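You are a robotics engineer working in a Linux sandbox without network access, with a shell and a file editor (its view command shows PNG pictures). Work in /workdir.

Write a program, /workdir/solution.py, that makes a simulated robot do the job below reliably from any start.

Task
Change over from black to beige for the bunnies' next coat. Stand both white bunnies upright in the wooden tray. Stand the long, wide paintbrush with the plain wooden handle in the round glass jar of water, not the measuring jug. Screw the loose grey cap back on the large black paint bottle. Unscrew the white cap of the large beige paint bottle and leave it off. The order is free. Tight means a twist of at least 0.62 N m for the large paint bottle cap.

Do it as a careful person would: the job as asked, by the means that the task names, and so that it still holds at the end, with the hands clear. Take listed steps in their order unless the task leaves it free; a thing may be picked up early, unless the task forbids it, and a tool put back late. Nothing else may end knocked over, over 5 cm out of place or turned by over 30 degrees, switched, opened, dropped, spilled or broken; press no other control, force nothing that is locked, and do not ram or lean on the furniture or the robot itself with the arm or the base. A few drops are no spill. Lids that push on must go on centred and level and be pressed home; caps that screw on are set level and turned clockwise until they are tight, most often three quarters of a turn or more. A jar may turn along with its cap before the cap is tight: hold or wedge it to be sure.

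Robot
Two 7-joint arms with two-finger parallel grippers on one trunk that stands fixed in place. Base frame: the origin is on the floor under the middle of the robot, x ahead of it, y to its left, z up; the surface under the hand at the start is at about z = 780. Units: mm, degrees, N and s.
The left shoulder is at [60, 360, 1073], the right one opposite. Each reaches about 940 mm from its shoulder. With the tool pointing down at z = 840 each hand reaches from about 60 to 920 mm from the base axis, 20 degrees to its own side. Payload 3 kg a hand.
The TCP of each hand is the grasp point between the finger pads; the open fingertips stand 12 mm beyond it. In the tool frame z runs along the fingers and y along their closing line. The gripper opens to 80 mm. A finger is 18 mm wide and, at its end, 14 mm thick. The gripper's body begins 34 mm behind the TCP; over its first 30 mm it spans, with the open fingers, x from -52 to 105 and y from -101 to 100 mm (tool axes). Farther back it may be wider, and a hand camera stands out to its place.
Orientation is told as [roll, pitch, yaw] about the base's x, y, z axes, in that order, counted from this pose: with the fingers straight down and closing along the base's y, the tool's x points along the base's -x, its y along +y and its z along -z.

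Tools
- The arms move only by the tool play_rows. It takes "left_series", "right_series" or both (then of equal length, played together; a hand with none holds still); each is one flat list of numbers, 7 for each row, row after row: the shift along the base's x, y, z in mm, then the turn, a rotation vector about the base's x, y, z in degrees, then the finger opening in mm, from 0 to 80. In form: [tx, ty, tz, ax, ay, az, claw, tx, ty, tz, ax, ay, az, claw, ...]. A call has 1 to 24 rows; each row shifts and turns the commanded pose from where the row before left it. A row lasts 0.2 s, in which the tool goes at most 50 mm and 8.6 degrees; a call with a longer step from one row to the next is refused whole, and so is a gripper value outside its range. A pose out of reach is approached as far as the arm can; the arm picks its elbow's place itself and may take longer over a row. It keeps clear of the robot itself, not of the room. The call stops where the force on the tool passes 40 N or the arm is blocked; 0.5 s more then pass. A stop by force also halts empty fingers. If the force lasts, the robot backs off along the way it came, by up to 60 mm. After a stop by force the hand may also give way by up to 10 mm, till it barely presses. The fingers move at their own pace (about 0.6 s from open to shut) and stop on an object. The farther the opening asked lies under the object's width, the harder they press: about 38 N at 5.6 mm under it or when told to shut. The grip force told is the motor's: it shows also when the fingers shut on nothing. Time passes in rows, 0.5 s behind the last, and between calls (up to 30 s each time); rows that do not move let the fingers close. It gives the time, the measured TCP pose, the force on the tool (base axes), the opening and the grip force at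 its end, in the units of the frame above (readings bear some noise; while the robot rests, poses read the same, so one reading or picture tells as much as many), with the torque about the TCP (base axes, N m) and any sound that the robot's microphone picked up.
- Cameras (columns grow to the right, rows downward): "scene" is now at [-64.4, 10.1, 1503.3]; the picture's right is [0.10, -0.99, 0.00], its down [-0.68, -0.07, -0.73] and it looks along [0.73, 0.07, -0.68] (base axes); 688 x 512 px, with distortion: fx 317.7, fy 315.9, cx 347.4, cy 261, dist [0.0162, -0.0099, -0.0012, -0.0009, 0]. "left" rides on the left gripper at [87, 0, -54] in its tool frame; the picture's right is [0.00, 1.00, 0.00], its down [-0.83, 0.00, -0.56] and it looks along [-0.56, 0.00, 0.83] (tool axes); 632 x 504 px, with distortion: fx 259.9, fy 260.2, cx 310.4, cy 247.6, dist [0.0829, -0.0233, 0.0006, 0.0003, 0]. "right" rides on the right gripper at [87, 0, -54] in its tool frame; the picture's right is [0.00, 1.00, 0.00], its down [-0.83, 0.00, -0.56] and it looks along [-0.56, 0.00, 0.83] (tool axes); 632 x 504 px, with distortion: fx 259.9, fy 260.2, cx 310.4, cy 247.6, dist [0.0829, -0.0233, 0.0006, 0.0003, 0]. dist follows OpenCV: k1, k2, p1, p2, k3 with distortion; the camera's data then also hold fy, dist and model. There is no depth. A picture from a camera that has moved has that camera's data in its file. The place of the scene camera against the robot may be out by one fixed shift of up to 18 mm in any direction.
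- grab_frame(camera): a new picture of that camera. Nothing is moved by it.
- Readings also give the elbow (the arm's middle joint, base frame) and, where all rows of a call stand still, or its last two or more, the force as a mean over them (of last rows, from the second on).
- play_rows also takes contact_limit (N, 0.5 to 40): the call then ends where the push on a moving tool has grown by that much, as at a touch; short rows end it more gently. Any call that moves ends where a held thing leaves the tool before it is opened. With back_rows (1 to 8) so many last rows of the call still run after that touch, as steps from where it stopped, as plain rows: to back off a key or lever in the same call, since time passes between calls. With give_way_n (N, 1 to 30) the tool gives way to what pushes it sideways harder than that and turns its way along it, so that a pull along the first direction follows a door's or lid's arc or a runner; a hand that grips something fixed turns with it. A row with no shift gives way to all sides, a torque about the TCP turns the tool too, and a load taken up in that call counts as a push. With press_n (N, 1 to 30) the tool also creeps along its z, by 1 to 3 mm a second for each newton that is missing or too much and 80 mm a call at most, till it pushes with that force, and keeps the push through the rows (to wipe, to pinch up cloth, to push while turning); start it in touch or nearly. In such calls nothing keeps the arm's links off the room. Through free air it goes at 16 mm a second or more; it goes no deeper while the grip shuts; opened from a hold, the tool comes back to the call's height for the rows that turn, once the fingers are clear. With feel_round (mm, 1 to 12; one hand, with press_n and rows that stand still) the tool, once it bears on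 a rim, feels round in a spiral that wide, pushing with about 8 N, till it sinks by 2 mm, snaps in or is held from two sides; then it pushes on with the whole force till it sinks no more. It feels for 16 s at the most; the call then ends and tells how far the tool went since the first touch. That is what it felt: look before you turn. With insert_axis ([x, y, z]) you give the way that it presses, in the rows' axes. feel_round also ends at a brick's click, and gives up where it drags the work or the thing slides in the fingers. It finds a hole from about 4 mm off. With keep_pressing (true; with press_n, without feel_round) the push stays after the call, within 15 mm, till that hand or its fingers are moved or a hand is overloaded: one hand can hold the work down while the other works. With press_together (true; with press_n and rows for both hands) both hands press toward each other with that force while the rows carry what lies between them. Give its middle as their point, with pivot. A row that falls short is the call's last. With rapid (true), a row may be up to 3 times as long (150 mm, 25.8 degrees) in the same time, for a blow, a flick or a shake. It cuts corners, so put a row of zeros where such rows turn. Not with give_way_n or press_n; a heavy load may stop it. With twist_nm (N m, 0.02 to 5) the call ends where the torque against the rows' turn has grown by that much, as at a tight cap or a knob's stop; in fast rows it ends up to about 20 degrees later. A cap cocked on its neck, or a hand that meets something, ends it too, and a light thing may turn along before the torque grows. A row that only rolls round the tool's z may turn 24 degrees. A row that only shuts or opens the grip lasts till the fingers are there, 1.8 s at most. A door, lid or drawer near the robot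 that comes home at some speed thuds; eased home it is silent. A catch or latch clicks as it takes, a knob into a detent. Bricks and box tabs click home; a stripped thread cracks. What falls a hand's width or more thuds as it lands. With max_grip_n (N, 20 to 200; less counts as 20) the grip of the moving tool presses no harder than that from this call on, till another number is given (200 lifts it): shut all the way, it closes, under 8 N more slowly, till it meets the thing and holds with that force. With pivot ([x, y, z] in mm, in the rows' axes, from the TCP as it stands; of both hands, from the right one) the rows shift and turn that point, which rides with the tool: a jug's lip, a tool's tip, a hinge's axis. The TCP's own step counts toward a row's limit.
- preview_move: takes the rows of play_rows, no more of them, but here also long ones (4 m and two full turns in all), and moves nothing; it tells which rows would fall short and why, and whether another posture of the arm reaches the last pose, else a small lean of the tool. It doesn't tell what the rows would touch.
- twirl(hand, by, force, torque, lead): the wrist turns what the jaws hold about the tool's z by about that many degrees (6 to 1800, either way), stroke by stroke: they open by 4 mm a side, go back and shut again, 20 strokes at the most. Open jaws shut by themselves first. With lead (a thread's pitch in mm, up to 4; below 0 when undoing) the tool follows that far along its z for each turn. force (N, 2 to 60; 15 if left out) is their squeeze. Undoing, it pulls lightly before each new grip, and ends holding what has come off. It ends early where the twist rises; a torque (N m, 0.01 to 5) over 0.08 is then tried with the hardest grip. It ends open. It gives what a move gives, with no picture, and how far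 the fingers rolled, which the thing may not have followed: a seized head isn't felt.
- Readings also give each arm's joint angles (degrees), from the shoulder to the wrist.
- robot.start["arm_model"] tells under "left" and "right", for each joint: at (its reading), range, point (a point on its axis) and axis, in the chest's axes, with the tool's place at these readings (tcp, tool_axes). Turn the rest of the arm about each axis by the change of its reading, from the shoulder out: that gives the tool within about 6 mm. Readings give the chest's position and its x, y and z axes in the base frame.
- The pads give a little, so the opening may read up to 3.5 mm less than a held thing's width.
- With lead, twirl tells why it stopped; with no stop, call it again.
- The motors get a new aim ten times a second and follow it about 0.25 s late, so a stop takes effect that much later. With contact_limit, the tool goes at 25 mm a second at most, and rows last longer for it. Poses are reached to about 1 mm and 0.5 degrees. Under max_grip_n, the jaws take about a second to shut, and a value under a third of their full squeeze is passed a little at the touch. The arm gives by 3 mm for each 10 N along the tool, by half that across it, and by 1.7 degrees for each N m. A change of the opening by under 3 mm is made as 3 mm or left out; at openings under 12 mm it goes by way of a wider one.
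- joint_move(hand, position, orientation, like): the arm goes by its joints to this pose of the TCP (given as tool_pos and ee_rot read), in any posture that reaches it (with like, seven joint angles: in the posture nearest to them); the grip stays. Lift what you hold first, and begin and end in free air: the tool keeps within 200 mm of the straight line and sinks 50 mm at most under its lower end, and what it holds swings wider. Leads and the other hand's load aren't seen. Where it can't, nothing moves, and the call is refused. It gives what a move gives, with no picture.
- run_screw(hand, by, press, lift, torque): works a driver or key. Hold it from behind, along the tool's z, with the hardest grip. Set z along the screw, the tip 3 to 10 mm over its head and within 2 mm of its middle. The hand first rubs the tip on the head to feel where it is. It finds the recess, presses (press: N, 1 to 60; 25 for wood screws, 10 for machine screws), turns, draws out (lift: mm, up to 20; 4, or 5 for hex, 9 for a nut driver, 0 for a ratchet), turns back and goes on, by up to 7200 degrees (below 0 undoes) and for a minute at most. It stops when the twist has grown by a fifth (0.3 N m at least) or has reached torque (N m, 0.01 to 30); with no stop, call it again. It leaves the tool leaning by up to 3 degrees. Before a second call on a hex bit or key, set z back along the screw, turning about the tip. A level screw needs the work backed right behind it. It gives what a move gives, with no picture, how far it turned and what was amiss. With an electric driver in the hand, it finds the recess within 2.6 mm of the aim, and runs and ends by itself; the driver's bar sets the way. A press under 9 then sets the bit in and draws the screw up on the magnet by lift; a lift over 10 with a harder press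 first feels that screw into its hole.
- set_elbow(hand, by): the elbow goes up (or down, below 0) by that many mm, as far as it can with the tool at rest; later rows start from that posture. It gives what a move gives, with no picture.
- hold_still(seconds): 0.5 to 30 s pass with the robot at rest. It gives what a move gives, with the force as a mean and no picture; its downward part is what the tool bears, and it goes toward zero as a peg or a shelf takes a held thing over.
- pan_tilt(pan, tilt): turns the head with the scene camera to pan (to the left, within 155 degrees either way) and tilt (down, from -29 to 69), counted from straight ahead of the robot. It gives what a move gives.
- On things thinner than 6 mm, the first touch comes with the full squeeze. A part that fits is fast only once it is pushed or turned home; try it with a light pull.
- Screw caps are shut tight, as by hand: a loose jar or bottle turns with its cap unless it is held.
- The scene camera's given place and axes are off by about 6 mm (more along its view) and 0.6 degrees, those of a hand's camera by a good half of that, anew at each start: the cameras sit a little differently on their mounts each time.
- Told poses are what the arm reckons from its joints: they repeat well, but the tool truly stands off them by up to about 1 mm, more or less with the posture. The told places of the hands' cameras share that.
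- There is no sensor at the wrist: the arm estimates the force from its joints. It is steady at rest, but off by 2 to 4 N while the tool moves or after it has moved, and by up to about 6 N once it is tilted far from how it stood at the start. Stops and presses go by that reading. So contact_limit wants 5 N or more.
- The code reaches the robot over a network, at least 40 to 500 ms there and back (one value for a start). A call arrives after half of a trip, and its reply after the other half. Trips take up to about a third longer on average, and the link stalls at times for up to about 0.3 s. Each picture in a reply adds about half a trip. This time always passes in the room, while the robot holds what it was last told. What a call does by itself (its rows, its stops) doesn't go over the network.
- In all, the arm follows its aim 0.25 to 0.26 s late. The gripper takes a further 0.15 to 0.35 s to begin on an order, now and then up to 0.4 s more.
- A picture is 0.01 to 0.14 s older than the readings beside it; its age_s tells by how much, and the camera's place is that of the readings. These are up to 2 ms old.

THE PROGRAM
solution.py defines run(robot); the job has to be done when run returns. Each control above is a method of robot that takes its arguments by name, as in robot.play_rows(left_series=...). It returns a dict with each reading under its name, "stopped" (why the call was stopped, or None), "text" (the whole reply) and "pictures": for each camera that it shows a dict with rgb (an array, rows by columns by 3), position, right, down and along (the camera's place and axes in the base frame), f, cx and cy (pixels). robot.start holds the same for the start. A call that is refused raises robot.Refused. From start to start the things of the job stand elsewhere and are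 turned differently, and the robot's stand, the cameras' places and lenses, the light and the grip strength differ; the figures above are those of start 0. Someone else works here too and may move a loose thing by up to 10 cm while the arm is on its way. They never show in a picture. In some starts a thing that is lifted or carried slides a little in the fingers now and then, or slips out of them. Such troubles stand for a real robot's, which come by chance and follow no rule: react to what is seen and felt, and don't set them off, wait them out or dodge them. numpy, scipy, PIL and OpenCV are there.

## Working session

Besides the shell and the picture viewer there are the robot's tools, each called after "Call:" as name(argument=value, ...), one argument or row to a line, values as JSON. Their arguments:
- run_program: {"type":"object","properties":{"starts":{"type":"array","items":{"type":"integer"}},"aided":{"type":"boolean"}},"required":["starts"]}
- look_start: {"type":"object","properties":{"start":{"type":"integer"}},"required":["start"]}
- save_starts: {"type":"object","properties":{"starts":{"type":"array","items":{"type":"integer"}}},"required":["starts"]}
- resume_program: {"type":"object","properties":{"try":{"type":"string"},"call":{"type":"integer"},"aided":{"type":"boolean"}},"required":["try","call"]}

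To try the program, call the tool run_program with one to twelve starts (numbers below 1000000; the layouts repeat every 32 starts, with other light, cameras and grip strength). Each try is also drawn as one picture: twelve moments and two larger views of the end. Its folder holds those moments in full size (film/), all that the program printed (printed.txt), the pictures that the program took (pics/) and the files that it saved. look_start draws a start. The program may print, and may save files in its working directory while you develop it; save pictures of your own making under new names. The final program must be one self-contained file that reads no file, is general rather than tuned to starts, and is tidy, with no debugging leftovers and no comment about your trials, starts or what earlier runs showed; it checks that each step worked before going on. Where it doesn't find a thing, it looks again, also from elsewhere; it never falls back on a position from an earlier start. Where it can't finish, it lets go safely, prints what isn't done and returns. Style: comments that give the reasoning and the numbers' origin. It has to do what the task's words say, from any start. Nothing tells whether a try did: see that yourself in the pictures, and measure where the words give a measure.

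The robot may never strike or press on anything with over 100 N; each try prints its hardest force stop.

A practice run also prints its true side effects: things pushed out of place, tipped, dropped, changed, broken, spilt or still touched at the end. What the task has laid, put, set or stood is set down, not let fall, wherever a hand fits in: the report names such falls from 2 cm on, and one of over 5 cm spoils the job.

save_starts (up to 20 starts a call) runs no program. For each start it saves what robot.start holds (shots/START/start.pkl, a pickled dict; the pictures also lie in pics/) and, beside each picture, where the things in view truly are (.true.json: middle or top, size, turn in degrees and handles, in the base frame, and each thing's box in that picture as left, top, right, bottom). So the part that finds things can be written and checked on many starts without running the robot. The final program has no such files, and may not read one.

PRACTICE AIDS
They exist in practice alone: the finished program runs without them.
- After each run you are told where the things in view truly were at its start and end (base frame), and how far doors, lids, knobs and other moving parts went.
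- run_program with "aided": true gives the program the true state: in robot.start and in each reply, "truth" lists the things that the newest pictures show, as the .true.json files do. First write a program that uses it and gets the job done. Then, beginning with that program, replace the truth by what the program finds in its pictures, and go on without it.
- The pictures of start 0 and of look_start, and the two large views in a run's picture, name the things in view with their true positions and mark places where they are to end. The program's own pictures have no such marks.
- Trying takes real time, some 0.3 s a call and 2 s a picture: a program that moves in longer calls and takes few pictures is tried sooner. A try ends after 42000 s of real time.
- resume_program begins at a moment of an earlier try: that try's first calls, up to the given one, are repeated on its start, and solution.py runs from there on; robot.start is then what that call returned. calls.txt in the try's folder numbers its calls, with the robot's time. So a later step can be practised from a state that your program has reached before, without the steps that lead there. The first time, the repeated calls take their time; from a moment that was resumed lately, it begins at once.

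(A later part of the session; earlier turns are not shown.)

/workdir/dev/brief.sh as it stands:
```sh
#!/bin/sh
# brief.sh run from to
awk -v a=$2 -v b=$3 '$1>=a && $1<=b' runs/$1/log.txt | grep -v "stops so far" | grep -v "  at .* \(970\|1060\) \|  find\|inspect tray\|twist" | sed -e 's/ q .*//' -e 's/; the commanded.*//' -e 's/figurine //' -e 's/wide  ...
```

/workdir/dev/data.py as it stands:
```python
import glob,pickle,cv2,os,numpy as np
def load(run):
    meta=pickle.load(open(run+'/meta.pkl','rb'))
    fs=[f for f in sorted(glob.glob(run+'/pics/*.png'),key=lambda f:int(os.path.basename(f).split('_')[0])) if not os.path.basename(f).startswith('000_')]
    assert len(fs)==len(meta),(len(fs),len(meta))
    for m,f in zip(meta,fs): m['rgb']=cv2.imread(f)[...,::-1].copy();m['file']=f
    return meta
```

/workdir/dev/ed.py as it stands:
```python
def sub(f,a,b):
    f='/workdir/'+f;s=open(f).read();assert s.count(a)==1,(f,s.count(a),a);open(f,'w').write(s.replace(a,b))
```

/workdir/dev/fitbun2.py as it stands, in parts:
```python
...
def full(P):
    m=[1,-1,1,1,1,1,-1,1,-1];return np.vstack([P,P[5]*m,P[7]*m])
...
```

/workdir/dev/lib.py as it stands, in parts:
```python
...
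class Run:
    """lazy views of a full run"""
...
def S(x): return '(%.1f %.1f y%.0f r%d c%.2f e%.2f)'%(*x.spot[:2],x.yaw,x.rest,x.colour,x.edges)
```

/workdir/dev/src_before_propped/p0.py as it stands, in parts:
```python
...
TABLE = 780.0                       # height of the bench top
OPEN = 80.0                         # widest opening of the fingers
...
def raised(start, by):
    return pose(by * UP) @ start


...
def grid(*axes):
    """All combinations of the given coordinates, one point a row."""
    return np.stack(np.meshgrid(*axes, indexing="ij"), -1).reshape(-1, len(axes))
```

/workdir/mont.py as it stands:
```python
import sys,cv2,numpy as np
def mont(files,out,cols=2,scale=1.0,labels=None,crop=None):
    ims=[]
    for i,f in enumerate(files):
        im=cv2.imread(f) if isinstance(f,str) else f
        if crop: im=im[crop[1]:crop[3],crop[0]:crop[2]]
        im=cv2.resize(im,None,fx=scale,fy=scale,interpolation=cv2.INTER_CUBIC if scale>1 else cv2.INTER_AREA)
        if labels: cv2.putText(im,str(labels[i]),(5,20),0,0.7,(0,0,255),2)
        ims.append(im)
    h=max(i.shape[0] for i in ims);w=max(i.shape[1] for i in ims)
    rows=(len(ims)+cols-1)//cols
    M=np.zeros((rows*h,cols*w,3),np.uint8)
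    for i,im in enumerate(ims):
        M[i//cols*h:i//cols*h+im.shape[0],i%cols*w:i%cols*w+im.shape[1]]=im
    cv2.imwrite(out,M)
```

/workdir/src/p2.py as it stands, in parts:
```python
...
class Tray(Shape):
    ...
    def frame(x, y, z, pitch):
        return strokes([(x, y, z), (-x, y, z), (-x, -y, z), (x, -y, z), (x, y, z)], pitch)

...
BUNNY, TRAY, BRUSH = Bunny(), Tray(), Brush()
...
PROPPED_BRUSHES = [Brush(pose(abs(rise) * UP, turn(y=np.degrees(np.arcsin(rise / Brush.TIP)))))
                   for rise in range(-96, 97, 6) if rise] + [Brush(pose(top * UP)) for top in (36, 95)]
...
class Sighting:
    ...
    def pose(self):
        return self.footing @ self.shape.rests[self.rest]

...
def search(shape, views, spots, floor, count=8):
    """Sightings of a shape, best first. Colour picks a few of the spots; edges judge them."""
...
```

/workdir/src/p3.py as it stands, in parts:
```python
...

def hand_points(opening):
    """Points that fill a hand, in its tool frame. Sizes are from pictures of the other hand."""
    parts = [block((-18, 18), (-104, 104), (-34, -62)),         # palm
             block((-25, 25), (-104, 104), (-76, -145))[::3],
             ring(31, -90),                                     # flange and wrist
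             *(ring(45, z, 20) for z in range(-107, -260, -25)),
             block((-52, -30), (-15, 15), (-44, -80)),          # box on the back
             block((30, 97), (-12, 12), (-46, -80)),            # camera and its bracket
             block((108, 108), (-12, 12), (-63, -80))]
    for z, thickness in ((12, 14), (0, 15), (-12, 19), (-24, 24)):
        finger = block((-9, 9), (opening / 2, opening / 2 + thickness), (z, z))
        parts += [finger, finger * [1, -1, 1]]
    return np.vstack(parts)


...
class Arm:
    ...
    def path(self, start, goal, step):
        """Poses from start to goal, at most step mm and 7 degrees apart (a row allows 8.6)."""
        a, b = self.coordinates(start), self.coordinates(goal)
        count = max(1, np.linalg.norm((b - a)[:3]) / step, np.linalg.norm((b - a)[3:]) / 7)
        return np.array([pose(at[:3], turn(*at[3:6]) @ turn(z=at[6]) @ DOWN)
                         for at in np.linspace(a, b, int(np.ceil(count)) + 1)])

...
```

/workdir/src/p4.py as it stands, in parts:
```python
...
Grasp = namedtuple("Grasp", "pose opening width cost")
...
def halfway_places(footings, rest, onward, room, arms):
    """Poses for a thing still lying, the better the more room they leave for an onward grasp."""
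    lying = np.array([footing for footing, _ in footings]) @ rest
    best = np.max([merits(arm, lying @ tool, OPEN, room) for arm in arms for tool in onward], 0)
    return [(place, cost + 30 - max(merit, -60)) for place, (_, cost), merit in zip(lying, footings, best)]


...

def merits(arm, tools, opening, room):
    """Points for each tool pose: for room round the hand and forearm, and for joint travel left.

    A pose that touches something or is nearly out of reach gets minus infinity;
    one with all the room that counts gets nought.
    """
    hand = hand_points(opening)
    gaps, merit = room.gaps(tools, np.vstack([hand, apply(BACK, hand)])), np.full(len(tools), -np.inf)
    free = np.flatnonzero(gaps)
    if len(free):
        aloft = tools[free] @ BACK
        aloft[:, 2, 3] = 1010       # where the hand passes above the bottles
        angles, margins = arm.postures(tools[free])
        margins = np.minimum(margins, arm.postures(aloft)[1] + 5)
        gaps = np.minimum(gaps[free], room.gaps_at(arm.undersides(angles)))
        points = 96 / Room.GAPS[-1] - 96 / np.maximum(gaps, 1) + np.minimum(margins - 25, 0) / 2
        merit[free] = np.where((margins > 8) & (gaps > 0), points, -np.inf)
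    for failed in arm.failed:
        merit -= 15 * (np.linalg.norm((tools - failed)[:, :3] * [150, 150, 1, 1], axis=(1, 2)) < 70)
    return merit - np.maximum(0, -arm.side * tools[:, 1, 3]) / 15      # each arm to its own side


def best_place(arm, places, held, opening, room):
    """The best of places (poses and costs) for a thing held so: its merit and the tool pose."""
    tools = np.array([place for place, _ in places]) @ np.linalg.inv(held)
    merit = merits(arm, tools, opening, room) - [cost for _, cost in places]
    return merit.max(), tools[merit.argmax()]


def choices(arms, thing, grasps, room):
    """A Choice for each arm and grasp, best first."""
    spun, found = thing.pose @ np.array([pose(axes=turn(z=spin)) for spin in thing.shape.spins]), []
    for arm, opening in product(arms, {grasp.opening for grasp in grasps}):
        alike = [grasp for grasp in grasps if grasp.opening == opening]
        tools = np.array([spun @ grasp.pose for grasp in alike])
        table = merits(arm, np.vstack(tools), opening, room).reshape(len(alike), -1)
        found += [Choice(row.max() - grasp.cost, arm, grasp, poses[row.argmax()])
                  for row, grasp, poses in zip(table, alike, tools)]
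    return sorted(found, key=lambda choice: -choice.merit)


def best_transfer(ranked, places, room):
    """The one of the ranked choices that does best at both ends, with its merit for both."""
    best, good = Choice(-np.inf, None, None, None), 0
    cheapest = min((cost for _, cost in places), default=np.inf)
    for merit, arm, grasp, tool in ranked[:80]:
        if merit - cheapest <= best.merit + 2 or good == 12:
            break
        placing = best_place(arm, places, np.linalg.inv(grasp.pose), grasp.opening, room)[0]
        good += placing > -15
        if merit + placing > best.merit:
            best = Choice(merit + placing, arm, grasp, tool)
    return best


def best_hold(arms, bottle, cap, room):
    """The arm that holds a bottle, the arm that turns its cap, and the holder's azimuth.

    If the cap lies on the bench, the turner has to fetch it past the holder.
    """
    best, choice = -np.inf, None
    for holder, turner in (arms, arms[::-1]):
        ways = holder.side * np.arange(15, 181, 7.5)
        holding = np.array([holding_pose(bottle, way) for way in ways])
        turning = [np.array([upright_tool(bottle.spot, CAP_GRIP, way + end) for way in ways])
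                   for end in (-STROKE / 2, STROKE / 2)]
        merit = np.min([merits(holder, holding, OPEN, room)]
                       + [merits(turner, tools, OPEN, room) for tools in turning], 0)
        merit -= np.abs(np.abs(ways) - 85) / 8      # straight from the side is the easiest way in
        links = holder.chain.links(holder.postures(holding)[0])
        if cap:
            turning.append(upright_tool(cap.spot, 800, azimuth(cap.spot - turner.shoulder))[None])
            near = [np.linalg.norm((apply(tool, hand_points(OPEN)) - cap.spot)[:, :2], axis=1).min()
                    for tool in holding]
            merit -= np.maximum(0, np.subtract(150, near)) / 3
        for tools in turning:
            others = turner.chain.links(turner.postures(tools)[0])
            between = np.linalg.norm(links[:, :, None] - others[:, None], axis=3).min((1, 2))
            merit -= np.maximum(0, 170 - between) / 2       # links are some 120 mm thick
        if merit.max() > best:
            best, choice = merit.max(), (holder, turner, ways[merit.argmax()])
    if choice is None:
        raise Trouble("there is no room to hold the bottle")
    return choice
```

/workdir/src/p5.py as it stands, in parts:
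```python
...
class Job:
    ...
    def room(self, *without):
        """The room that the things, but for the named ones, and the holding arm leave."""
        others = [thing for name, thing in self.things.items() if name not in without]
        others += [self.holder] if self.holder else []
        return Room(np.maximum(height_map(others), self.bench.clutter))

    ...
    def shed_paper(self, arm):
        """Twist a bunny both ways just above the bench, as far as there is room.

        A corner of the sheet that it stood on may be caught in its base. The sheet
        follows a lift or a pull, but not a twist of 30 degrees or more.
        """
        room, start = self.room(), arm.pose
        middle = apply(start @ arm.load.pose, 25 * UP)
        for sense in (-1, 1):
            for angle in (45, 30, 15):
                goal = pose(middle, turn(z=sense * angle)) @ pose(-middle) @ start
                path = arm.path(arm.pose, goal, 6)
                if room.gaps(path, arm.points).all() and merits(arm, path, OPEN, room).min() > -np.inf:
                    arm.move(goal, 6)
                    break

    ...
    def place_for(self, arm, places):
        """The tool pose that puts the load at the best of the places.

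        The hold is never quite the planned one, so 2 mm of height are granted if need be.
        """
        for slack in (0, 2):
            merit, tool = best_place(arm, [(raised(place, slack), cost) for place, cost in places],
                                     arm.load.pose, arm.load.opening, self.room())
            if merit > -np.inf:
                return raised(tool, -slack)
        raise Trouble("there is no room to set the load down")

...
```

View /tmp/a.png

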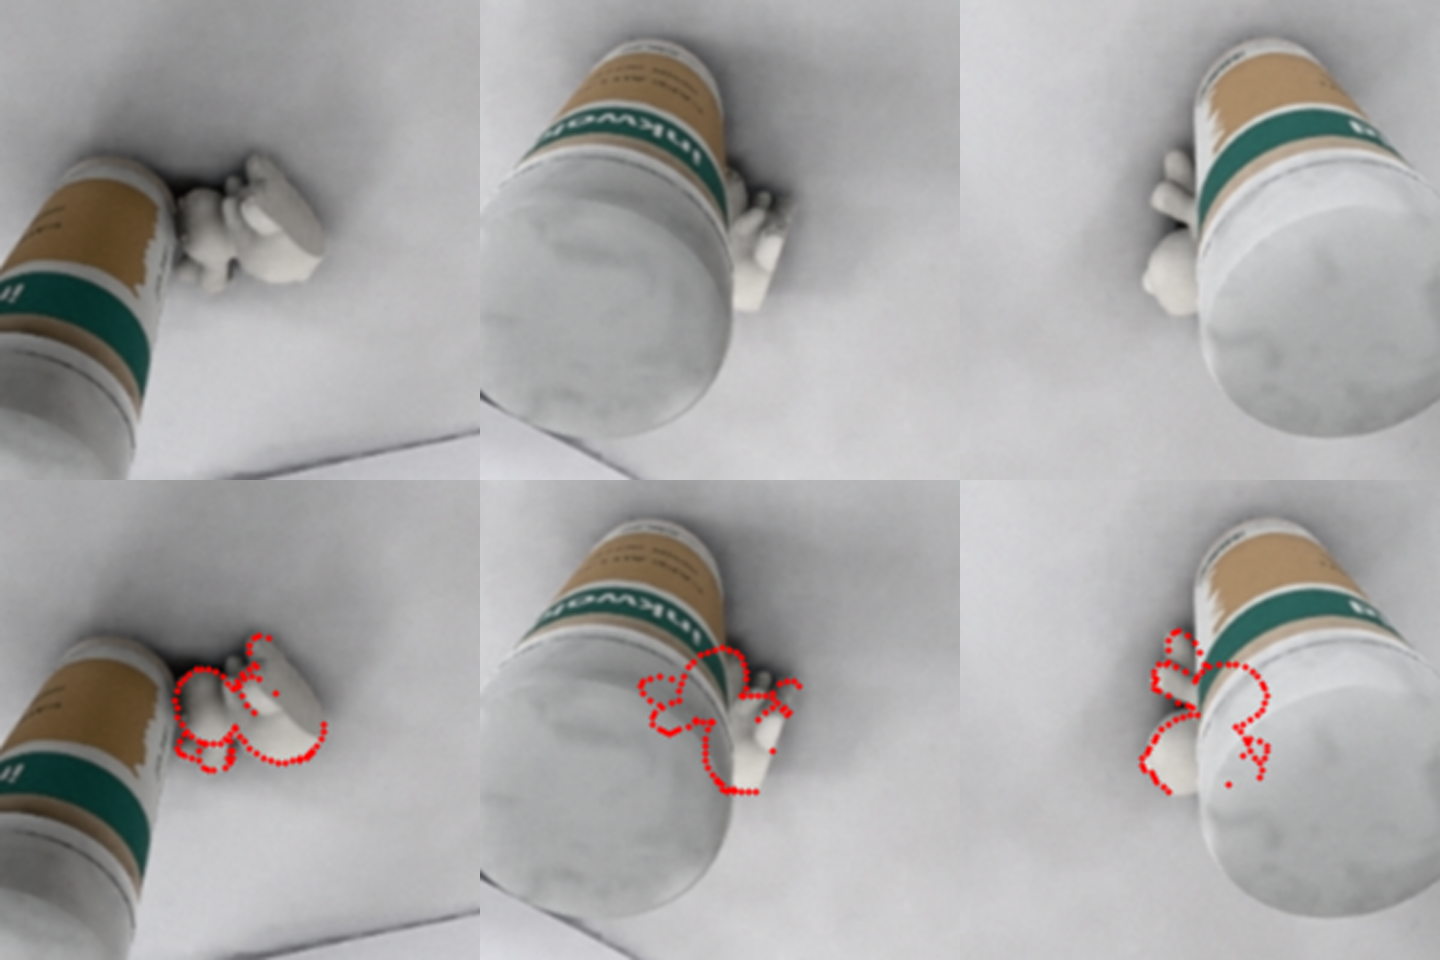

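```bash
cd /workdir && sh dev/brief.sh 038_start186 261 1400 | grep -v "TRUE \(large\|rinse\|brush\)\|grasp -inf\|still" | head -90
```

```text
 261.5 INJECTED
 349.4 inspect first bunny BUNNY(373 238 785 y204 r0 c0.38 e0.77) err 0.8 -1.0
 363.7 inspect second bunny BUNNY(378 292 785 y280 r2 c0.45 e0.81) err 1.1 -0.7
 363.7 grasp -59 ('left', '2 0 27', 'cost 18')
 363.7 grasp -44 ('left', '2 0 27', 'cost 18')
 380.6 at left 359 232 865 6 -13 0 -66
 387.0 grip left 58.7 F 40.8 T 0.15
 389.1 TRUE bunny 371 239 839 yaw -163.0 tilt 0
 391.0 TRUE bunny 372 239 893 yaw -163.0 tilt 0
 397.4 TRUE bunny 369 392 892 yaw -6.0 tilt 0
 399.7 TRUE bunny 370 392 865 yaw -6.0 tilt 0
 399.7 at left 372 393 862 -0 14 0 90
 401.5 TRUE bunny 370 392 868 yaw -6.0 tilt 0
 401.5 TROUBLE the load slipped out of the left hand
 406.0 TRUE bunny 419 418 803 yaw 109.0 tilt 128
 406.0 stop left 382.5 329.8 950.8 0.1 2.6 -0.0 -35.0 | heard: thud stopped in row 19 (left hand): the held thing left the tool
 504.8 inspect first bunny BUNNY(378 292 785 y280 r2 c0.61 e0.84) err 1.1 -0.7
 518.6 inspect second bunny BUNNY(425 418 785 y80 r151 c0.42 e0.67) err 2.1 -0.3
 518.6 grasp -70 ('left', '2 5 20', 'cost 17')
 560.5 at left 396 289 858 3 15 -0 -13
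 566.8 TRUE bunny 372 290 798 yaw -81.0 tilt 103
 566.8 grip left 44.9 F 40.8 T 0.24
 568.9 TRUE bunny 373 291 823 yaw -81.0 tilt 103
 571.5 TRUE bunny 374 295 822 yaw -126.0 tilt 103
 575.4 TRUE bunny 378 288 822 yaw -34.0 tilt 103
 577.5 TRUE bunny 378 288 858 yaw -34.0 tilt 103
 584.6 TRUE bunny 376 32 858 yaw 151.0 tilt 103
 590.8 TRUE bunny 376 31 824 yaw 151.0 tilt 103
 590.8 at left 372 22 832 9 -12 0 -143
 596.2 TRUE bunny 376 31 792 yaw 151.0 tilt 103
 596.2 stop left 372.2 22.2 801.0 9.3 -11.9 0.0 -142.6 | stopped in row 23 (left hand): contact
 596.2 lowered 0.3 0.1 0.5
 610.6 inspect first bunny BUNNY(375 26 780 y141 r2 c0.63 e0.64) err 1.1 -0.6
 610.6 grasp -11 ('left', '2 3 20', 'cost 0')
 629.9 at left 385 47 846 -26 16 0 -121
 636.0 TRUE bunny 379 33 792 yaw 160.0 tilt 103
 636.0 grip left 49.2 F 41.4 T 0.21
 638.2 TRUE bunny 378 34 817 yaw 160.0 tilt 103
 638.2 SLID BUNNY 4 -1 -2 -2 opening 49.2 of 49.2
 640.9 TRUE bunny 383 29 817 yaw 115.0 tilt 103
 645.0 TRUE bunny 371 33 817 yaw -156.0 tilt 103
 647.0 TRUE bunny 371 33 860 yaw -156.0 tilt 103
 651.8 TRUE bunny 317 19 880 yaw -62.0 tilt 21
 655.5 TRUE bunny 317 18 849 yaw -61.0 tilt 21
 655.5 at left 323 22 837 -32 45 0 37
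 661.0 TRUE bunny 317 18 814 yaw -62.0 tilt 20
 661.0 stop left 323.8 22.7 800.8 -31.4 45.3 0.0 36.6 | stopped in row 24 (left hand): contact
 661.0 lowered 0.7 0.7 -4.0
 662.9 TRUE bunny 317 27 810 yaw -45.0 tilt 0
 683.0 inspect first bunny BUNNY(318 28 780 y321 r0 c0.58 e0.61) err 0.7 0.7
 683.0 grasp -10 ('left', '-12 0 29', 'cost 5')
 697.5 at left 330 18 857 19 23 -0 -39
 703.9 grip left 25.4 F 40.5 T 0.16
 706.0 TRUE bunny 317 27 834 yaw -45.0 tilt 0
 708.7 TRUE bunny 318 27 835 yaw -89.0 tilt 0
 712.9 TRUE bunny 318 27 834 yaw -3.0 tilt 2
 714.5 TRUE bunny 318 27 878 yaw -3.0 tilt 2
 717.6 TRUE bunny 333 247 879 yaw -39.0 tilt 2
 719.3 TRUE bunny 332 247 864 yaw -40.0 tilt 3
 719.3 at left 322 254 864 15 26 -0 -30
 722.0 TRUE bunny 333 247 841 yaw -40.0 tilt 3
 726.4 TRUE bunny 333 247 815 yaw -40.0 tilt 3
 726.4 stop left 323.4 254.5 815.0 15.2 26.2 -0.0 -30.1 | stopped in row 19 (left hand): contact
 726.4 lowered 1.1 0.4 1.1
 742.8 grasp -64 ('left', '2 -2 20', 'cost 20')
 762.6 at left 440 413 862 8 13 -0 -32
 769.6 TRUE bunny 318 249 815 yaw -44.0 tilt 0
 769.6 TRUE bunny 423 420 807 yaw 145.0 tilt 132
 769.6 TRUE wooden tray 336 309 791 yaw 71.0 tilt 0
 769.6 grip left 32.7 F 41.4 T 0.28
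 769.6 TROUBLE the second bunny is not in the fingers as it should be
 771.5 TRUE bunny 422 422 805 yaw 131.0 tilt 132
 865.5 inspect first bunny BUNNY(318 249 785 y321 r0 c0.54 e0.90) err 0.0 -0.2
1006.9 TROUBLE the second bunny was not found
1128.0 inspect first bunny BUNNY(318 248 785 y321 r0 c0.53 e0.90) err 0.2 -0.5
1141.0 inspect second bunny BUNNY(428 422 785 y69 r159 c0.40 e0.64) err 2.5 -0.6
1141.0 grasp -65 ('left', '2 -0 21', 'cost 0')
1182.4 at left 459 445 853 -24 32 0 36
1189.0 TRUE bunny 313 246 815 yaw -43.0 tilt 0
1189.0 TRUE bunny 412 420 809 yaw 121.0 tilt 128
1189.0 TRUE wooden tray 329 306 791 yaw 73.0 tilt 0
1189.0 grip left 38.9 F 40.2 T 0.02
1191.2 TRUE bunny 410 419 832 yaw 121.0 tilt 128
1191.2 SLID BUNNY 11 6 4 2 opening 38.9 of 38.9
1192.5 TRUE bunny 412 420 834 yaw 121.0 tilt 128
1195.2 TRUE bunny 416 433 834 yaw 76.0 tilt 128
1199.5 TRUE bunny 419 409 834 yaw 165.0 tilt 128
1201.5 TRUE bunny 418 409 862 yaw 166.0 tilt 128
1208.1 TRUE bunny 377 591 863 yaw 22.0 tilt 128
1210.3 TRUE bunny 376 592 836 yaw 22.0 tilt 128
```

```bash
cd /workdir && grep "TRUE wooden" runs/038_start185/log.txt | head -3; sh dev/brief.sh 038_start185 200 620 | grep -v "TRUE \(large\|rinse\|brush\)\|still" | head -40
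```

```text
   0.0       TRUE wooden tray 460 250 791 yaw -90.0 tilt 0
 204.2 at left 750 5 864 0 -0 0 -70
 210.6 TRUE bunny 747 19 810 yaw 100.0 tilt 3
 210.6 grip left 25.8 F 46.0 T -0.07
 212.6 TRUE bunny 747 19 835 yaw 100.0 tilt 3
 214.1 TRUE bunny 747 19 879 yaw 100.0 tilt 3
 218.3 TRUE bunny 524 310 880 yaw 33.0 tilt 35
 220.5 TRUE bunny 526 308 851 yaw 32.0 tilt 36
 220.5 at left 513 300 849 28 17 -0 -138
 222.1 TRUE bunny 476 301 812 yaw 27.0 tilt 71
 248.3 inspect jar JAR(501 -410 780 y0 r0 c0.62 e1.03) err 1.0 0.0
 258.6 inspect brush BRUSH(637 -355 780 y82 r0 c1.23 e0.77) err 1.8 1.0
 258.6 grasp -25 ('right', '65 0 14', 'cost 17')
 269.1 at right 646 -291 848 0 -0 0 82
 274.8 grip right 11.0 F 45.8 T -0.11
 283.9 at right 496 -428 938 36 -9 0 75
 303.3 INJECTED
 384.2 inspect first bunny BUNNY(481 304 785 y26 r3 c0.48 e0.91) err 1.4 0.9
 397.1 inspect second bunny BUNNY(494 134 785 y145 r1 c0.62 e0.89) err -0.4 0.2
 397.1 grasp -inf None
 397.1 grasp -24 ('left', '2 0 21', 'cost 0')
 414.2 at left 494 310 865 -4 9 0 26
 420.6 grip left 33.1 F 45.3 T 0.08
 422.6 TRUE bunny 476 301 837 yaw 25.0 tilt 71
 425.1 TRUE bunny 476 306 837 yaw -20.0 tilt 71
 428.9 TRUE bunny 480 298 838 yaw 69.0 tilt 71
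 431.0 TRUE bunny 480 298 866 yaw 69.0 tilt 71
 433.4 TRUE bunny 469 464 875 yaw 60.0 tilt 23
 437.9 TRUE bunny 469 464 848 yaw 59.0 tilt 24
 437.9 at left 472 469 839 -49 28 0 60
 443.4 TRUE bunny 470 466 814 yaw 60.0 tilt 20
 443.4 SLID BUNNY 1 -0 -2 -5 opening 32.9 of 33.1
 443.4 stop left 472.7 469.6 804.9 -49.5 28.5 0.0 60.1 | stopped in row 24 (left hand): contact
 443.4 lowered 0.5 0.6 -2.1
 445.3 TRUE bunny 475 475 810 yaw 63.0 tilt 0
 460.9 inspect first bunny BUNNY(474 474 780 y69 r0 c0.34 e0.63) err -0.6 -0.9
 460.9 grasp -3 ('left', '-12 0 29', 'cost 0')
 472.3 at left 470 463 864 0 -0 0 69
 478.3 grip left 25.3 F 46.0 T 0.16
 480.3 TRUE bunny 475 474 834 yaw 62.0 tilt 0
 482.8 TRUE bunny 476 474 834 yaw 17.0 tilt 0
```

```bash
cd /workdir && for b in $(ls runs | cut -c1-3 | sort -u | awk '$1>=20'); do n=$(ls -d runs/${b}_* | wc -l); echo -n "$b n=$n: "; for d in runs/${b}_*; do [ -f $d/log.txt ] || continue; grep -q INJECTED $d/log.txt && continue; awk -v d=${d##*start} '/  grip (left|right)/{g=$1;w=$4} /TROUBLE the load (slipped|slid half)/{if($1-last>8) printf "[%s w%.0f +%.0fs] ", d,w,$1-g; last=$1}' $d/log.txt; done; echo; done
```

```text
020 n=8: [38 w7 +2s] [47 w26 +2s] [47 w56 +4s] 
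021 n=8: [53 w26 +2s] [53 w26 +2s] [63 w26 +0s] 
023 n=10: [76 w26 +2s] [76 w26 +4s] 
024 n=10: [101 w49 +4s] [101 w8 +2s] [91 w51 +2s] [98 w25 +2s] [98 w51 +2s] 
025 n=3: 
026 n=3: 
027 n=10: [132 w7 +2s] [134 w26 +0s] [134 w51 +9s] [134 w8 +2s] [91 w51 +2s] 
028 n=1: 
029 n=1: 
030 n=10: [138 w25 +0s] 
031 n=8: [200 w51 +2s] 
032 n=1: 
033 n=1: 
034 n=1: 
035 n=1: 
036 n=10: [167 w26 +0s] [171 w51 +2s] [172 w26 +10s] [179 w8 +2s] [179 w7 +4s] 
037 n=1: 
038 n=8: 
```

```bash
cd /workdir && sh dev/brief.sh 038_start181 374 2000 | grep -v "TRUE \(large\|rinse\)\|grasp -inf\|still\|  at \|lowered" | grep -B7 -A3 TROUBLE | cut -c1-130| head -70
```

```text
 538.2 TRUE bunny 590 256 794 yaw -139.0 tilt 102
 538.2 grip left 47.9 F 37.3 T 0.19
 540.6 TRUE bunny 590 257 818 yaw -139.0 tilt 102
 543.8 TRUE bunny 583 254 819 yaw 176.0 tilt 102
 548.6 TRUE bunny 593 264 818 yaw -94.0 tilt 102
 548.6 SLID BUNNY -4 -2 -4 -0 opening 47.9 of 47.9
 551.3 TRUE bunny 593 264 886 yaw -94.0 tilt 102
 551.3 TROUBLE the load slid half out of the left hand
 556.9 TRUE bunny 412 521 894 yaw 142.0 tilt 35
 556.9 SLID BUNNY 1 -8 5 20 opening 40.3 of 40.3
 561.4 TRUE bunny 580 257 860 yaw -156.0 tilt 100
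--
 873.9 stop left 446.3 229.3 814.0 0.1 0.0 -0.0 0.1 | stopped in row 19 (left hand): contact
 889.0 grasp -102 ('left', '1 9 18', 'cost 37')
 900.9 at left 457 413 863 -14 5 0 71
 907.8 TRUE bunny 433 233 815 yaw 173.0 tilt 0
 907.8 TRUE bunny 445 416 798 yaw -130.0 tilt 101
 907.8 TRUE wooden tray 433 295 791 yaw -90.0 tilt 0
 907.8 grip left 32.8 F 36.5 T -0.03
 907.8 TROUBLE the first bunny is not in the fingers as it should be
1008.0 inspect first bunny BUNNY(433 232 785 y179 r0 c0.49 e0.87) err 0.0 -0.5
1026.2 inspect second bunny BUNNY(448 412 785 y220 r2 c0.60 e0.85) err 0.4 -1.0
1026.2 grasp -102 ('left', '1 9 18', 'cost 37')
1040.3 at left 452 422 863 -15 3 0 77
1047.3 TRUE bunny 435 243 815 yaw 173.0 tilt 0
1047.3 TRUE bunny 441 426 798 yaw -122.0 tilt 102
1047.3 TRUE wooden tray 435 307 791 yaw -89.0 tilt 0
1047.3 grip left 30.9 F 37.0 T 0.18
1047.3 TROUBLE the second bunny is not in the fingers as it should be
1150.7 inspect first bunny BUNNY(435 243 785 y179 r0 c0.51 e0.84) err 0.2 -1.2
1169.3 inspect second bunny BUNNY(444 424 785 y229 r2 c0.56 e0.84) err -0.0 0.0
1169.3 grasp -96 ('left', '2 5 20', 'cost 30')
--
1515.8 stop left 425.7 360.5 814.5 -8.0 13.1 0.0 30.0 | stopped in row 19 (left hand): contact
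1543.4 inspect jar JAR(415 -464 780 y0 r0 c0.61 e1.08) err -0.8 -0.5
1560.4 inspect brush BRUSH(522 -182 780 y300 r0 c1.12 e0.68) err 1.5 4.5
1560.4 grasp 0 ('right', '-35 0 14', 'cost 0')
1575.6 at right 505 -152 848 0 -0 0 -60
1582.4 TRUE brush 525 -184 799 yaw -63.0 tilt 8
1582.4 grip right 0.0 F 28.0 T 0.14
1582.4 TROUBLE the brush is not in the fingers as it should be
1588.2 TRUE brush 537 -178 799 yaw -68.0 tilt 8
1590.5 TRUE brush 540 -186 839 yaw -69.0 tilt 27
1592.5 TRUE brush 545 -193 935 yaw -68.0 tilt 39
--
1784.5 TRUE brush 363 -468 964 yaw -4.0 tilt 69
1793.2 TRUE brush 389 -466 906 yaw -1.0 tilt 69
1795.3 TRUE brush 376 -465 894 yaw 1.0 tilt 61
1828.5 inspect first bunny BUNNY(437 366 785 y26 r0 c0.54 e0.79) err 0.0 0.2
1843.6 inspect second bunny BUNNY(436 243 785 y179 r0 c0.54 e0.86) err 0.5 -0.2
1862.3 wet False WET_BRUSH(419 -465 780 y-2 r0 c0.72 e-0.02) err 3.2 -0.8
1875.7 inspect jar JAR(416 -465 780 y0 r0 c0.23 e0.87) err -0.5 -0.8
1970.6 TROUBLE the brush was not found
```

```bash
cd /workdir && awk '$1>=1555 && $1<=1790' runs/038_start181/log.txt | grep -v "stops so far\|find \(first\|second\|tray\|grey\|black\|beige\|jar\)\|  at .* \(970\|1060\) " | cut -c1-190 | head -40; grep -n "" runs/038_start181/calls.txt | awk -F'[ :]+' '{print}' | grep -E " 15(7[5-9]|8[0-9]|9[0-5])\." | cut -c1-200
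```

```text
1560.4   find brush v123+3 BRUSH(522 -182 780 y300 r0 c1.12 e0.68) err 1.5 4.5 BRUSH(548 -234 780 y294 r0 c0.90 e0.52) err -38.2 -27.8
1560.4 inspect brush BRUSH(522 -182 780 y300 r0 c1.12 e0.68) err 1.5 4.5
1560.4 grasp 0 ('right', '-35 0 14', 'cost 0')
1575.6   at right 505 -152 848 0 -0 0 -60 q 22 14 3 139 -1 27 86
1575.6   find brush v126+1 BRUSH(520 -192 780 y300 r0 c1.05 e0.86) err 0.5 -5.5 BRUSH(490 -138 780 y118 r0 c0.99 e0.65) err -29.5 47.5
1575.6 still brush True
1582.4       TRUE wide flat paintbrush 525 -184 799 yaw -63.0 tilt 8
1582.4   grip right 0.0 F 28.0 T 0.14
1582.4 TROUBLE the brush is not in the fingers as it should be
1588.2       TRUE wide flat paintbrush 537 -178 799 yaw -68.0 tilt 8
1590.5       TRUE wide flat paintbrush 540 -186 839 yaw -69.0 tilt 27
1592.5       TRUE wide flat paintbrush 545 -193 935 yaw -68.0 tilt 39
1595.8       TRUE wide flat paintbrush 461 -487 1029 yaw -8.0 tilt 39
1601.6       TRUE wide flat paintbrush 459 -508 785 yaw 14.0 tilt 29
1641.3   find brush v127+8 BRUSH(779 -359 780 y278 r0 c0.48 e0.58) err 234.0 -166.2 BRUSH(477 -510 780 y196 r0 c0.63 e0.41) err 18.0 -1.5
1680.4 inspect jar JAR(416 -464 780 y0 r0 c0.64 e1.03) err -0.5 -0.5
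1697.4   find brush v138+3
1697.4   find brush v138+3 BRUSH(646 -247 780 y268 r1 c0.43 e0.29) err 100.5 -53.8 BRUSH(648 -312 780 y270 r1 c0.36 e0.35) err 102.5 -119.2
1712.5   find brush v141+3 BRUSH(772 -260 780 y100 r0 c0.63 e0.27) err 227.2 -67.5 BRUSH(790 -353 780 y286 r0 c0.65 e0.20) err 245.5 -160.0
1712.5   find brush v141+3 BRUSH(760 -255 780 y109 r1 c0.65 e0.28) err 214.8 -62.2 BRUSH(762 -244 780 y108 r1 c0.63 e0.29) err 216.5 -50.5
1744.3   find brush v144+3 BRUSH(460 -509 780 y14 r0 c0.87 e0.63) err 1.0 -1.2 BRUSH(393 -526 780 y192 r0 c0.90 e0.49) err -66.2 -17.8
1744.3 inspect brush BRUSH(460 -509 780 y14 r0 c0.87 e0.63) err 1.0 -1.2
1744.3 grasp -30 ('right', '-115 0 15', 'cost 18')
1759.2   at right 334 -540 848 4 -15 0 14 q -9 -6 -18 170 58 9 -98
1759.2   find brush v147+1 BRUSH(470 -506 780 y14 r0 c0.92 e0.65) err 11.2 2.5 BRUSH(530 -490 780 y13 r0 c0.74 e0.51) err 69.5 -3.0
1759.2 still brush True
1766.2       TRUE wide flat paintbrush 460 -512 785 yaw 12.0 tilt 30
1766.2   grip right 4.6 F 36.7 T 0.06
1768.6       TRUE wide flat paintbrush 460 -513 809 yaw 12.0 tilt 30
1768.6   SLID BRUSH 1 -4 0 30 opening 4.6 of 4.6
1770.9       TRUE wide flat paintbrush 461 -512 905 yaw 12.0 tilt 30
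1773.2       TRUE wide flat paintbrush 530 -466 964 yaw -1.0 tilt 30
1773.2   at right 416 -464 975 0 -15 0 -0 q -26 -29 12 167 20 29 -32
1773.2 still jar True
1777.4       TRUE wide flat paintbrush 363 -468 1030 yaw -4.0 tilt 69
1777.4   SLID BRUSH -0 -3 0 3 opening 4.6 of 4.6
1777.4   at right 325 -464 1139 0 51 -0 -0 q -15 -16 2 127 -11 118 -14
1784.5       TRUE wide flat paintbrush 363 -468 964 yaw -4.0 tilt 69
497:497 1575.6 s play_rows
498:498 1576.0 s grab_frame
499:499 1580.2 s play_rows
500:500 1582.4 s play_rows
501:501 1584.0 s play_rows
502:502 1585.8 s play_rows
503:503 1588.2 s play_rows
504:504 1590.5 s play_rows
505:505 1592.5 s play_rows
506:506 1595.8 s play_rows
```

```bash
cd /workdir && awk '$1>=800 && $1<=1010' runs/038_start186/log.txt | grep "find .* bunny" | cut -c1-170; echo; awk '$1>=1210 && $1<=1700' runs/038_start186/log.txt | grep -v "stops so far\|  at .* \(970\|1060\) \|find \(tray\|grey\|black\|beige\|jar\)" | sed -e 's/ q .*//' -e 's/the force on the tool changed.*/contact/'| cut -c1-170 | head -40
```

```text
 816.8   find first bunny v73+8 BUNNY(319 248 785 y318 r0 c0.72 e0.78) err 1.0 -0.5 BUNNY(429 425 785 y125 r1 c0.55 e0.32) err 2.9 0.6
 816.8   find second bunny v73+8 BUNNY(429 425 785 y125 r1 c0.55 e0.32) err 2.9 0.6 BUNNY(764 978 780 y214 r1 c0.50 e0.34) err 344.3 551.6
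 865.5   find first bunny v84+3 BUNNY(318 249 785 y321 r0 c0.54 e0.90) err 0.0 -0.2 BUNNY(424 309 780 y76 r0 c0.15 e0.25) err 91.5 62.0
 878.8   find second bunny v87+3 BUNNY(432 424 785 y112 r1 c0.53 e0.37) err 6.0 1.2 BUNNY(414 310 780 y76 r2 c0.08 e0.27) err 85.3 61.9
 878.8   find second bunny v87+3 BUNNY(442 432 780 y182 r165 c0.66 e0.37) err 21.6 12.7 BUNNY(416 298 780 y31 r149 c0.11 e0.39) err 80.5 48.2
 921.7   find second bunny v90+3 BUNNY(710 975 780 y130 r2 c0.45 e0.25) err 290.8 555.9 BUNNY(822 983 780 y128 r2 c0.30 e0.30) err 403.7 564.0
 921.7   find second bunny v90+3 BUNNY(744 976 780 y49 r195 c0.32 e0.37) err 321.9 555.5 BUNNY(817 964 780 y239 r146 c0.26 e0.39) err 399.1 543.4
 962.6   find second bunny v93+3 BUNNY(718 976 780 y190 r0 c0.36 e0.26) err 295.8 554.0 BUNNY(821 987 780 y310 r1 c0.26 e0.31) err 402.9 567.5
 962.6   find second bunny v93+3 BUNNY(828 989 780 y89 r194 c0.18 e0.48) err 407.3 566.4 BUNNY(752 981 780 y328 r190 c0.25 e0.38) err 332.1 560.2
1006.9   find second bunny v96+3 BUNNY(174 -502 780 y345 r3 c0.15 e0.25) err -161.4 -747.4 BUNNY(175 -629 780 y291 r0 c0.24 e0.14) err -156.2 -875.2
1006.9   find second bunny v96+3 BUNNY(201 -559 780 y266 r22 c0.21 e0.24) err -129.8 -807.5 BUNNY(183 -630 780 y281 r9 c0.19 e0.18) err -147.1 -877.3

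1210.3       TRUE bunny figurine 376 592 836 yaw 22.0 tilt 128
1210.3   at left 378 571 840 36 19 -0 -63
1215.7       TRUE bunny figurine 376 591 802 yaw 22.0 tilt 128
1215.7    stop left 377.8 570.8 805.2 35.7 18.8 -0.0 -62.6 | stopped in row 24 (left hand): contact
1215.7 lowered 0.1 -0.0 -2.4
1217.7       TRUE bunny figurine 390 583 793 yaw 18.0 tilt 102
1234.5   find second bunny v117+3 BUNNY(392 578 780 y25 r1 c0.44 e0.67) err 0.3 -0.9 BUNNY(396 460 780 y346 r0 c0.16 e0.21) err -22.0 51.5
1234.5 inspect second bunny BUNNY(392 578 780 y25 r1 c0.44 e0.67) err 0.3 -0.9
1234.5 grasp -inf None
1234.5 grasp -8 ('left', '2 -2 21', 'cost 0')
1250.1   at left 382 615 833 -48 -15 0 108
1250.1   find second bunny v120+1 BUNNY(390 578 780 y24 r1 c0.62 e0.72) err -0.9 -0.3
1250.1 still second bunny True
1256.5       TRUE bunny figurine 393 586 793 yaw 1.0 tilt 103
1256.5   grip left 47.2 F 40.9 T -0.22
1258.6       TRUE bunny figurine 393 586 818 yaw 1.0 tilt 103
1261.6       TRUE bunny figurine 398 583 818 yaw -44.0 tilt 103
1265.5       TRUE bunny figurine 388 585 818 yaw 31.0 tilt 103
1267.9       TRUE bunny figurine 388 585 861 yaw 31.0 tilt 103
1277.5       TRUE bunny figurine 368 573 878 yaw 139.0 tilt 25
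1277.5   SLID BUNNY -2 -4 -3 10 opening 47.2 of 47.2
1278.8       TRUE bunny figurine 368 570 878 yaw 139.0 tilt 25
1281.1       TRUE bunny figurine 367 570 848 yaw 139.0 tilt 25
1281.1   at left 372 574 836 -30 21 0 -126
1286.4       TRUE bunny figurine 367 570 815 yaw 139.0 tilt 25
1286.4    stop left 371.2 573.8 803.7 -30.4 21.2 0.0 -126.3 | stopped in row 23 (left hand): contact
1286.4 lowered -0.4 -0.1 -0.6
1288.3       TRUE bunny figurine 378 567 810 yaw 127.0 tilt 0
1306.9   find second bunny v121+3 BUNNY(379 566 780 y131 r0 c0.59 e0.68) err 0.9 -0.8 BUNNY(401 458 780 y340 r0 c0.15 e0.22) err 23.1 -109.1
1306.9 inspect second bunny BUNNY(379 566 780 y131 r0 c0.59 e0.68) err 0.9 -0.8
1306.9 grasp -8 ('left', '-12 0 29', 'cost 5')
1324.9   at left 405 536 857 23 20 -0 -49
1324.9   find second bunny v124+1 BUNNY(378 566 780 y131 r0 c0.65 e0.77) err -0.1 -1.1 BUNNY(422 473 780 y126 r1 c0.08 e0.30) err 40.3 -96.6
1324.9 still second bunny True
1330.9   grip left 25.7 F 41.3 T 0.28
1333.0       TRUE bunny figurine 378 568 834 yaw 128.0 tilt 0
1335.8       TRUE bunny figurine 380 568 834 yaw 83.0 tilt 0
1339.9       TRUE bunny figurine 376 567 834 yaw 172.0 tilt 0
1341.5       TRUE bunny figurine 377 567 879 yaw 173.0 tilt 0
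1344.4       TRUE bunny figurine 354 365 878 yaw 176.0 tilt 0
```

```bash
cd /workdir && ls runs/038_start186; awk '$1>=1344 && $1<=1700' runs/038_start186/log.txt | grep -v "stops so far\|  at .* \(970\|1060\) \|find \(tray\|grey\|black\|beige\|jar\)" | sed -e 's/ q .*//' -e 's/the force on the tool changed.*/contact/'| cut -c1-170 | head -24; grep "TRUE wide" runs/038_start186/log.txt | tail -2; grep "TRUE rinse" runs/038_start186/log.txt | tail -1
```

```text
calls.txt
film
film.png
log.txt
meta.pkl
pics
printed.txt
solution.py
1344.4       TRUE bunny figurine 354 365 878 yaw 176.0 tilt 0
1346.0       TRUE bunny figurine 354 365 865 yaw 176.0 tilt 1
1346.0   at left 368 365 864 -0 30 0 -0
1346.0 still tray True
1348.6       TRUE bunny figurine 354 365 840 yaw 177.0 tilt 0
1353.0       TRUE bunny figurine 354 365 815 yaw 177.0 tilt 0
1353.0    stop left 367.9 365.2 814.1 -0.1 30.0 0.0 0.2 | stopped in row 18 (left hand): contact
1353.0 lowered -0.0 0.1 -0.2
1378.0 inspect jar JAR(369 -355 780 y0 r0 c0.52 e1.03) err 0.2 0.2
1390.9   find brush v129+3 BRUSH(213 -269 780 y272 r0 c0.35 e1.11) err -220.2 86.0 BRUSH(218 -503 780 y92 r0 c0.36 e0.84) err -214.5 -146.2
1390.9   find brush v129+3 BRUSH(285 -247 780 y98 r1 c0.56 e1.08) err -147.8 108.2 BRUSH(226 -272 780 y265 r1 c0.54 e1.09) err -207.0 83.5
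1412.9   at right 342 -190 1020 0 -0 0 -27
1418.5   at right 342 -209 1020 0 -0 0 28
1421.5   at right 358 -219 1020 0 -0 0 83
1421.5   find brush v132+3 BRUSH(214 -332 780 y82 r0 c0.36 e0.45) err -218.5 22.8 BRUSH(208 -388 780 y63 r0 c0.48 e0.12) err -224.8 -31.0
1421.5   find brush v132+3 BRUSH(219 -322 780 y91 r1 c0.32 e0.95) err -213.8 32.5 BRUSH(229 -382 780 y275 r1 c0.39 e0.86) err -204.2 -25.2
1449.5   find brush v135+3 BRUSH(210 383 780 y48 r0 c0.62 e0.18) err -322.2 588.2 BRUSH(206 598 780 y53 r0 c0.46 e0.08) err -325.8 802.8
1449.5   find brush v135+3 BRUSH(218 519 780 y269 r1 c0.41 e0.61) err -314.2 723.8 BRUSH(219 522 780 y269 r1 c0.49 e0.48) err -312.8 727.2
1488.1   find brush v138+3 BRUSH(219 -416 780 y270 r0 c0.45 e0.86) err -214.2 -59.5 BRUSH(218 -352 780 y92 r0 c0.50 e0.69) err -215.0 2.8
1488.1   find brush v138+3 BRUSH(228 -351 780 y96 r1 c0.45 e0.88) err -205.0 4.0 BRUSH(228 -311 780 y96 r1 c0.40 e0.92) err -205.2 43.8
1488.1 TROUBLE the brush was not found
1546.1   find brush v141+8 BRUSH(208 -327 780 y89 r0 c0.49 e0.74) err -224.5 27.8 BRUSH(786 -808 780 y67 r0 c0.85 e0.21) err 335.8 -452.8
1546.1   find first bunny v141+8 BUNNY(313 246 785 y325 r0 c0.76 e0.82) err -0.2 -0.5 BUNNY(356 365 785 y180 r0 c0.64 e0.91) err 2.0 -0.2
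1546.1   find second bunny v141+8 BUNNY(356 365 785 y180 r0 c0.64 e0.91) err 2.0 -0.2 BUNNY(191 818 780 y321 r0 c0.66 e0.26) err -186.2 251.0
 246.3       TRUE wide flat paintbrush 433 -357 866 yaw 0.0 tilt 38
 248.2       TRUE wide flat paintbrush 450 -355 852 yaw -1.0 tilt 33
   0.0       TRUE rinse jar 369 -355 828 yaw -34.0 tilt 0
```

```bash
cd /workdir/dev && cat > t.py <<'E'
from lib import *
def tryit(run,i,around):
    R=Run(run);V=R[i:i+3];t0=time.time()
    steps=np.arange(-125,126,4);spots=np.array(around)+grid(steps,steps);out=[]
    for k,sh in enumerate([BRUSH]+PROPPED_BRUSHES):
        out+=[(s.score,k,s) for s in search(sh,V,spots,lambda s:np.full(len(s),TABLE),4)]
    out.sort(key=lambda x:-x[0])
    print(run,'%.0fs'%(time.time()-t0),[t['centre']+[t['yaw'],t['tilt']] for t in V[0].truth if t['name']=='wide flat paintbrush'])
    for sc,k,s in out[:3]+[o for o in out if o[1]==0][:1]: print('  ',k,S(s),s.pose[2,3],np.degrees(np.arcsin(s.pose[2,0])).round(),s.sure)
tryit('038_start186',126,[400,-355]);tryit('038_start181',123,[520,-180])
E
python t.py
```

```text
038_start186 15s [[450.0, -355.0, 852.0, -1.0, 33]]
   28 (441.2 -354.8 y358 r1 c0.71 e0.87) 852.0 -34.0 True
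   27 (455.0 -351.8 y363 r1 c0.69 e0.60) 846.0 -31.0 True
   29 (428.0 -356.2 y356 r1 c0.71 e0.46) 858.0 -37.0 True
   0 (409.8 -431.8 y209 r0 c0.52 e0.27) 780.0 0.0 False
038_start181 15s [[519.0, -186.0, 798.0, -60.0, 8]]
   19 (516.2 -185.0 y300 r1 c1.22 e0.86) 798.0 -8.0 True
   18 (518.0 -183.0 y299 r1 c1.21 e0.78) 792.0 -5.0 True
   20 (514.5 -186.8 y300 r1 c1.15 e0.74) 804.0 -11.0 True
   0 (522.5 -182.5 y300 r0 c1.12 e0.68) 780.0 0.0 True
```

```bash
cd /workdir && cat dev/plan2.py && python - <<'E'
import sys; sys.path.insert(0,'dev')
from ed import sub
# closing sweep
sub('src/p3.py','''def hand_points(opening):
    """Points that fill a hand, in its tool frame. Sizes are from pictures of the other hand."""
''','''def hand_points(opening, shut=OPEN):
    """Points that fill a hand, and the way of its fingers if they shut so far, in its tool frame.

    Sizes are from pictures of the other hand.
    """
''')
sub('src/p3.py','(opening / 2, opening / 2 + thickness)','(min(opening, shut) / 2, opening / 2 + thickness)')
sub('src/p4.py','def merits(arm, tools, opening, room):','def merits(arm, tools, room, grasp=None):')
sub('src/p4.py','    hand = hand_points(opening)\n','    hand = hand_points(grasp.opening, grasp.width) if grasp else hand_points(OPEN)\n')
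sub('src/p4.py','merits(arm, lying @ tool, OPEN, room)','merits(arm, lying @ tool, room)')
sub('src/p4.py','''def best_place(arm, places, held, opening, room):
    """The best of places (poses and costs) for a thing held so: its merit and the tool pose."""
    tools = np.array([place for place, _ in places]) @ np.linalg.inv(held)
    merit = merits(arm, tools, opening, room) - [cost for _, cost in places]''','''def best_place(arm, places, grasp, room):
    """The best of places (poses and costs) for a thing held so: its merit and the tool pose."""
    tools = np.array([place for place, _ in places]) @ grasp.pose
    merit = merits(arm, tools, room, grasp) - [cost for _, cost in places]''')
sub('src/p4.py','''    for arm, opening in product(arms, {grasp.opening for grasp in grasps}):
        alike = [grasp for grasp in grasps if grasp.opening == opening]''','''    for arm, stroke in product(arms, {(grasp.opening, grasp.width) for grasp in grasps}):
        alike = [grasp for grasp in grasps if (grasp.opening, grasp.width) == stroke]''')
sub('src/p4.py','merits(arm, np.vstack(tools), opening, room)','merits(arm, np.vstack(tools), room, alike[0])')
sub('src/p4.py','best_place(arm, places, np.linalg.inv(grasp.pose), grasp.opening, room)','best_place(arm, places, grasp, room)')
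sub('src/p4.py','merits(holder, holding, OPEN, room)','merits(holder, holding, room)')
sub('src/p4.py','merits(turner, tools, OPEN, room)','merits(turner, tools, room)')
sub('src/p5.py','merits(arm, path, OPEN, room)','merits(arm, path, room)')
sub('src/p5.py','''        for slack in (0, 2):
            merit, tool = best_place(arm, [(raised(place, slack), cost) for place, cost in places],
                                     arm.load.pose, arm.load.opening, self.room())''','''        grasp = Grasp(np.linalg.inv(arm.load.pose), arm.load.opening, arm.load.width, 0)
        for slack in (0, 2):
            merit, tool = best_place(arm, [(raised(place, slack), cost) for place, cost in places],
                                     grasp, self.room())''')
E
```

```text
from plan import *
def clear(W,C,n):
    others=height_map([v for m,v in W.items() if m!=n]+[C])
    me=np.uint8(height_map([W[n]])>0)
    return not (cv2.dilate(me,disc(15))&(others>0)).any() and W[n].spot[0]>W['black'].spot[0]-300-(0 if n!='black' else 999)
def job(s,rng=None):
    arms,W,C=world(s);out=[];k=W['black'].spot-[577,-98,0];B=FB(k);B.front=k[0]+220
    if 'tray' not in W: W['tray']=Sighting(TRAY,W['black'].spot+[-200,450,0],90)
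    if rng:
        for n in rng.permutation(list(W))[:3]:
            old=W[n]
            for _ in range(20):
                W[n]=Sighting(old.shape,old.spot+rng.uniform(30,100)*heading(rng.uniform(0,360)),old.yaw+rng.uniform(-20,20),old.rest)
                if clear(W,C,n): break
            else: W[n]=old
    holder=[]
    room=lambda *ex:Room(height_map([v for n,v in W.items() if n not in ex]+[C]+holder))
    def fetch(n,G,P,A):
        for _ in range(4):
            R=room(n);rk=ranked_grasps(A,W[n],G(W[n]),R);Q=P();m,arm,g=best_grasp(rk,Q,R);direct=m>-40
            if not direct:
                Q2=spare_places(W[n],B,R,A);o=best_grasp(rk,Q2,R);direct=m>o[0]-15
                if not direct: (m,arm,g),Q=o,Q2
            if arm is None: out.append(n+' NONE');return
            p=best_place(arm,Q,np.linalg.inv(g.pose),g.opening,R)[1]@np.linalg.inv(g.pose);sh=W[n].shape
            out.append('%s %.0f%s%s'%(n,m,arm.name[0],'' if direct else '*'))
            rest=int(np.argmax([w[2,:3]@p[2,:3] for w in sh.rests]));f=p@np.linalg.inv(sh.rests[rest]);W[n]=Sighting(sh,[*f[:2,3],780],azimuth(f[:,0]),rest)
            if direct: return
        out.append(n+' NONE4')
    for n in('b0','b1'): fetch(n,bunny_grasps,lambda:[] if W[n].rest else tray_places(W['tray'],[v for m,v in W.items() if m in('b0','b1') and m!=n]),arms)
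    for n in('black','beige'):
        try: h,t,way=best_hold(arms,W[n],W['cap'] if n=='black' else None,room(n))
        except Trouble: out.append(n+' NONE');W.pop('cap',0);continue
        tool=holding_pose(W[n],way);out.append('%s %d g%d m%d'%(n,way,room(n).gaps(tool[None],hand_points(80))[0],h.postures(tool[None])[1][0]))
        class H: balls=[(*p,8) for p in apply(tool,hand_points(48))]+[(*p,60) for p in h.chain.links(h.postures(tool[None])[0])[0][:-1]]
        holder.append(H)
        if n=='black':
            fetch('cap',cap_grasps,lambda:[(pose(W[n].spot+220*UP,turn(z=y)),0) for y in range(0,360,30)],[t]);W.pop('cap')
        else:
            cap=Sighting(WHITE_CAP,W[n].spot+130*UP);R=room();m,tl=best_place(t,spare_places(cap,B,R,arms),np.linalg.inv(upright_tool(cap.spot,CAP_GRIP,0))@cap.pose,72,R)
            out.append('wcap %.0f'%m if m>-999 else 'wcap NONE');W['wcap']=Sighting(WHITE_CAP,[*tl[:2,3],780])
        holder.clear()
    fetch('brush',brush_grasps,lambda:jar_places(W['jar']),arms)
    return out,W
if __name__=='__main__':
    for s in range(int(sys.argv[1]),int(sys.argv[2])):
        print(s,' | '.join(job(s%32,np.random.default_rng(s) if s>=32 else None)[0]),flush=True)
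```

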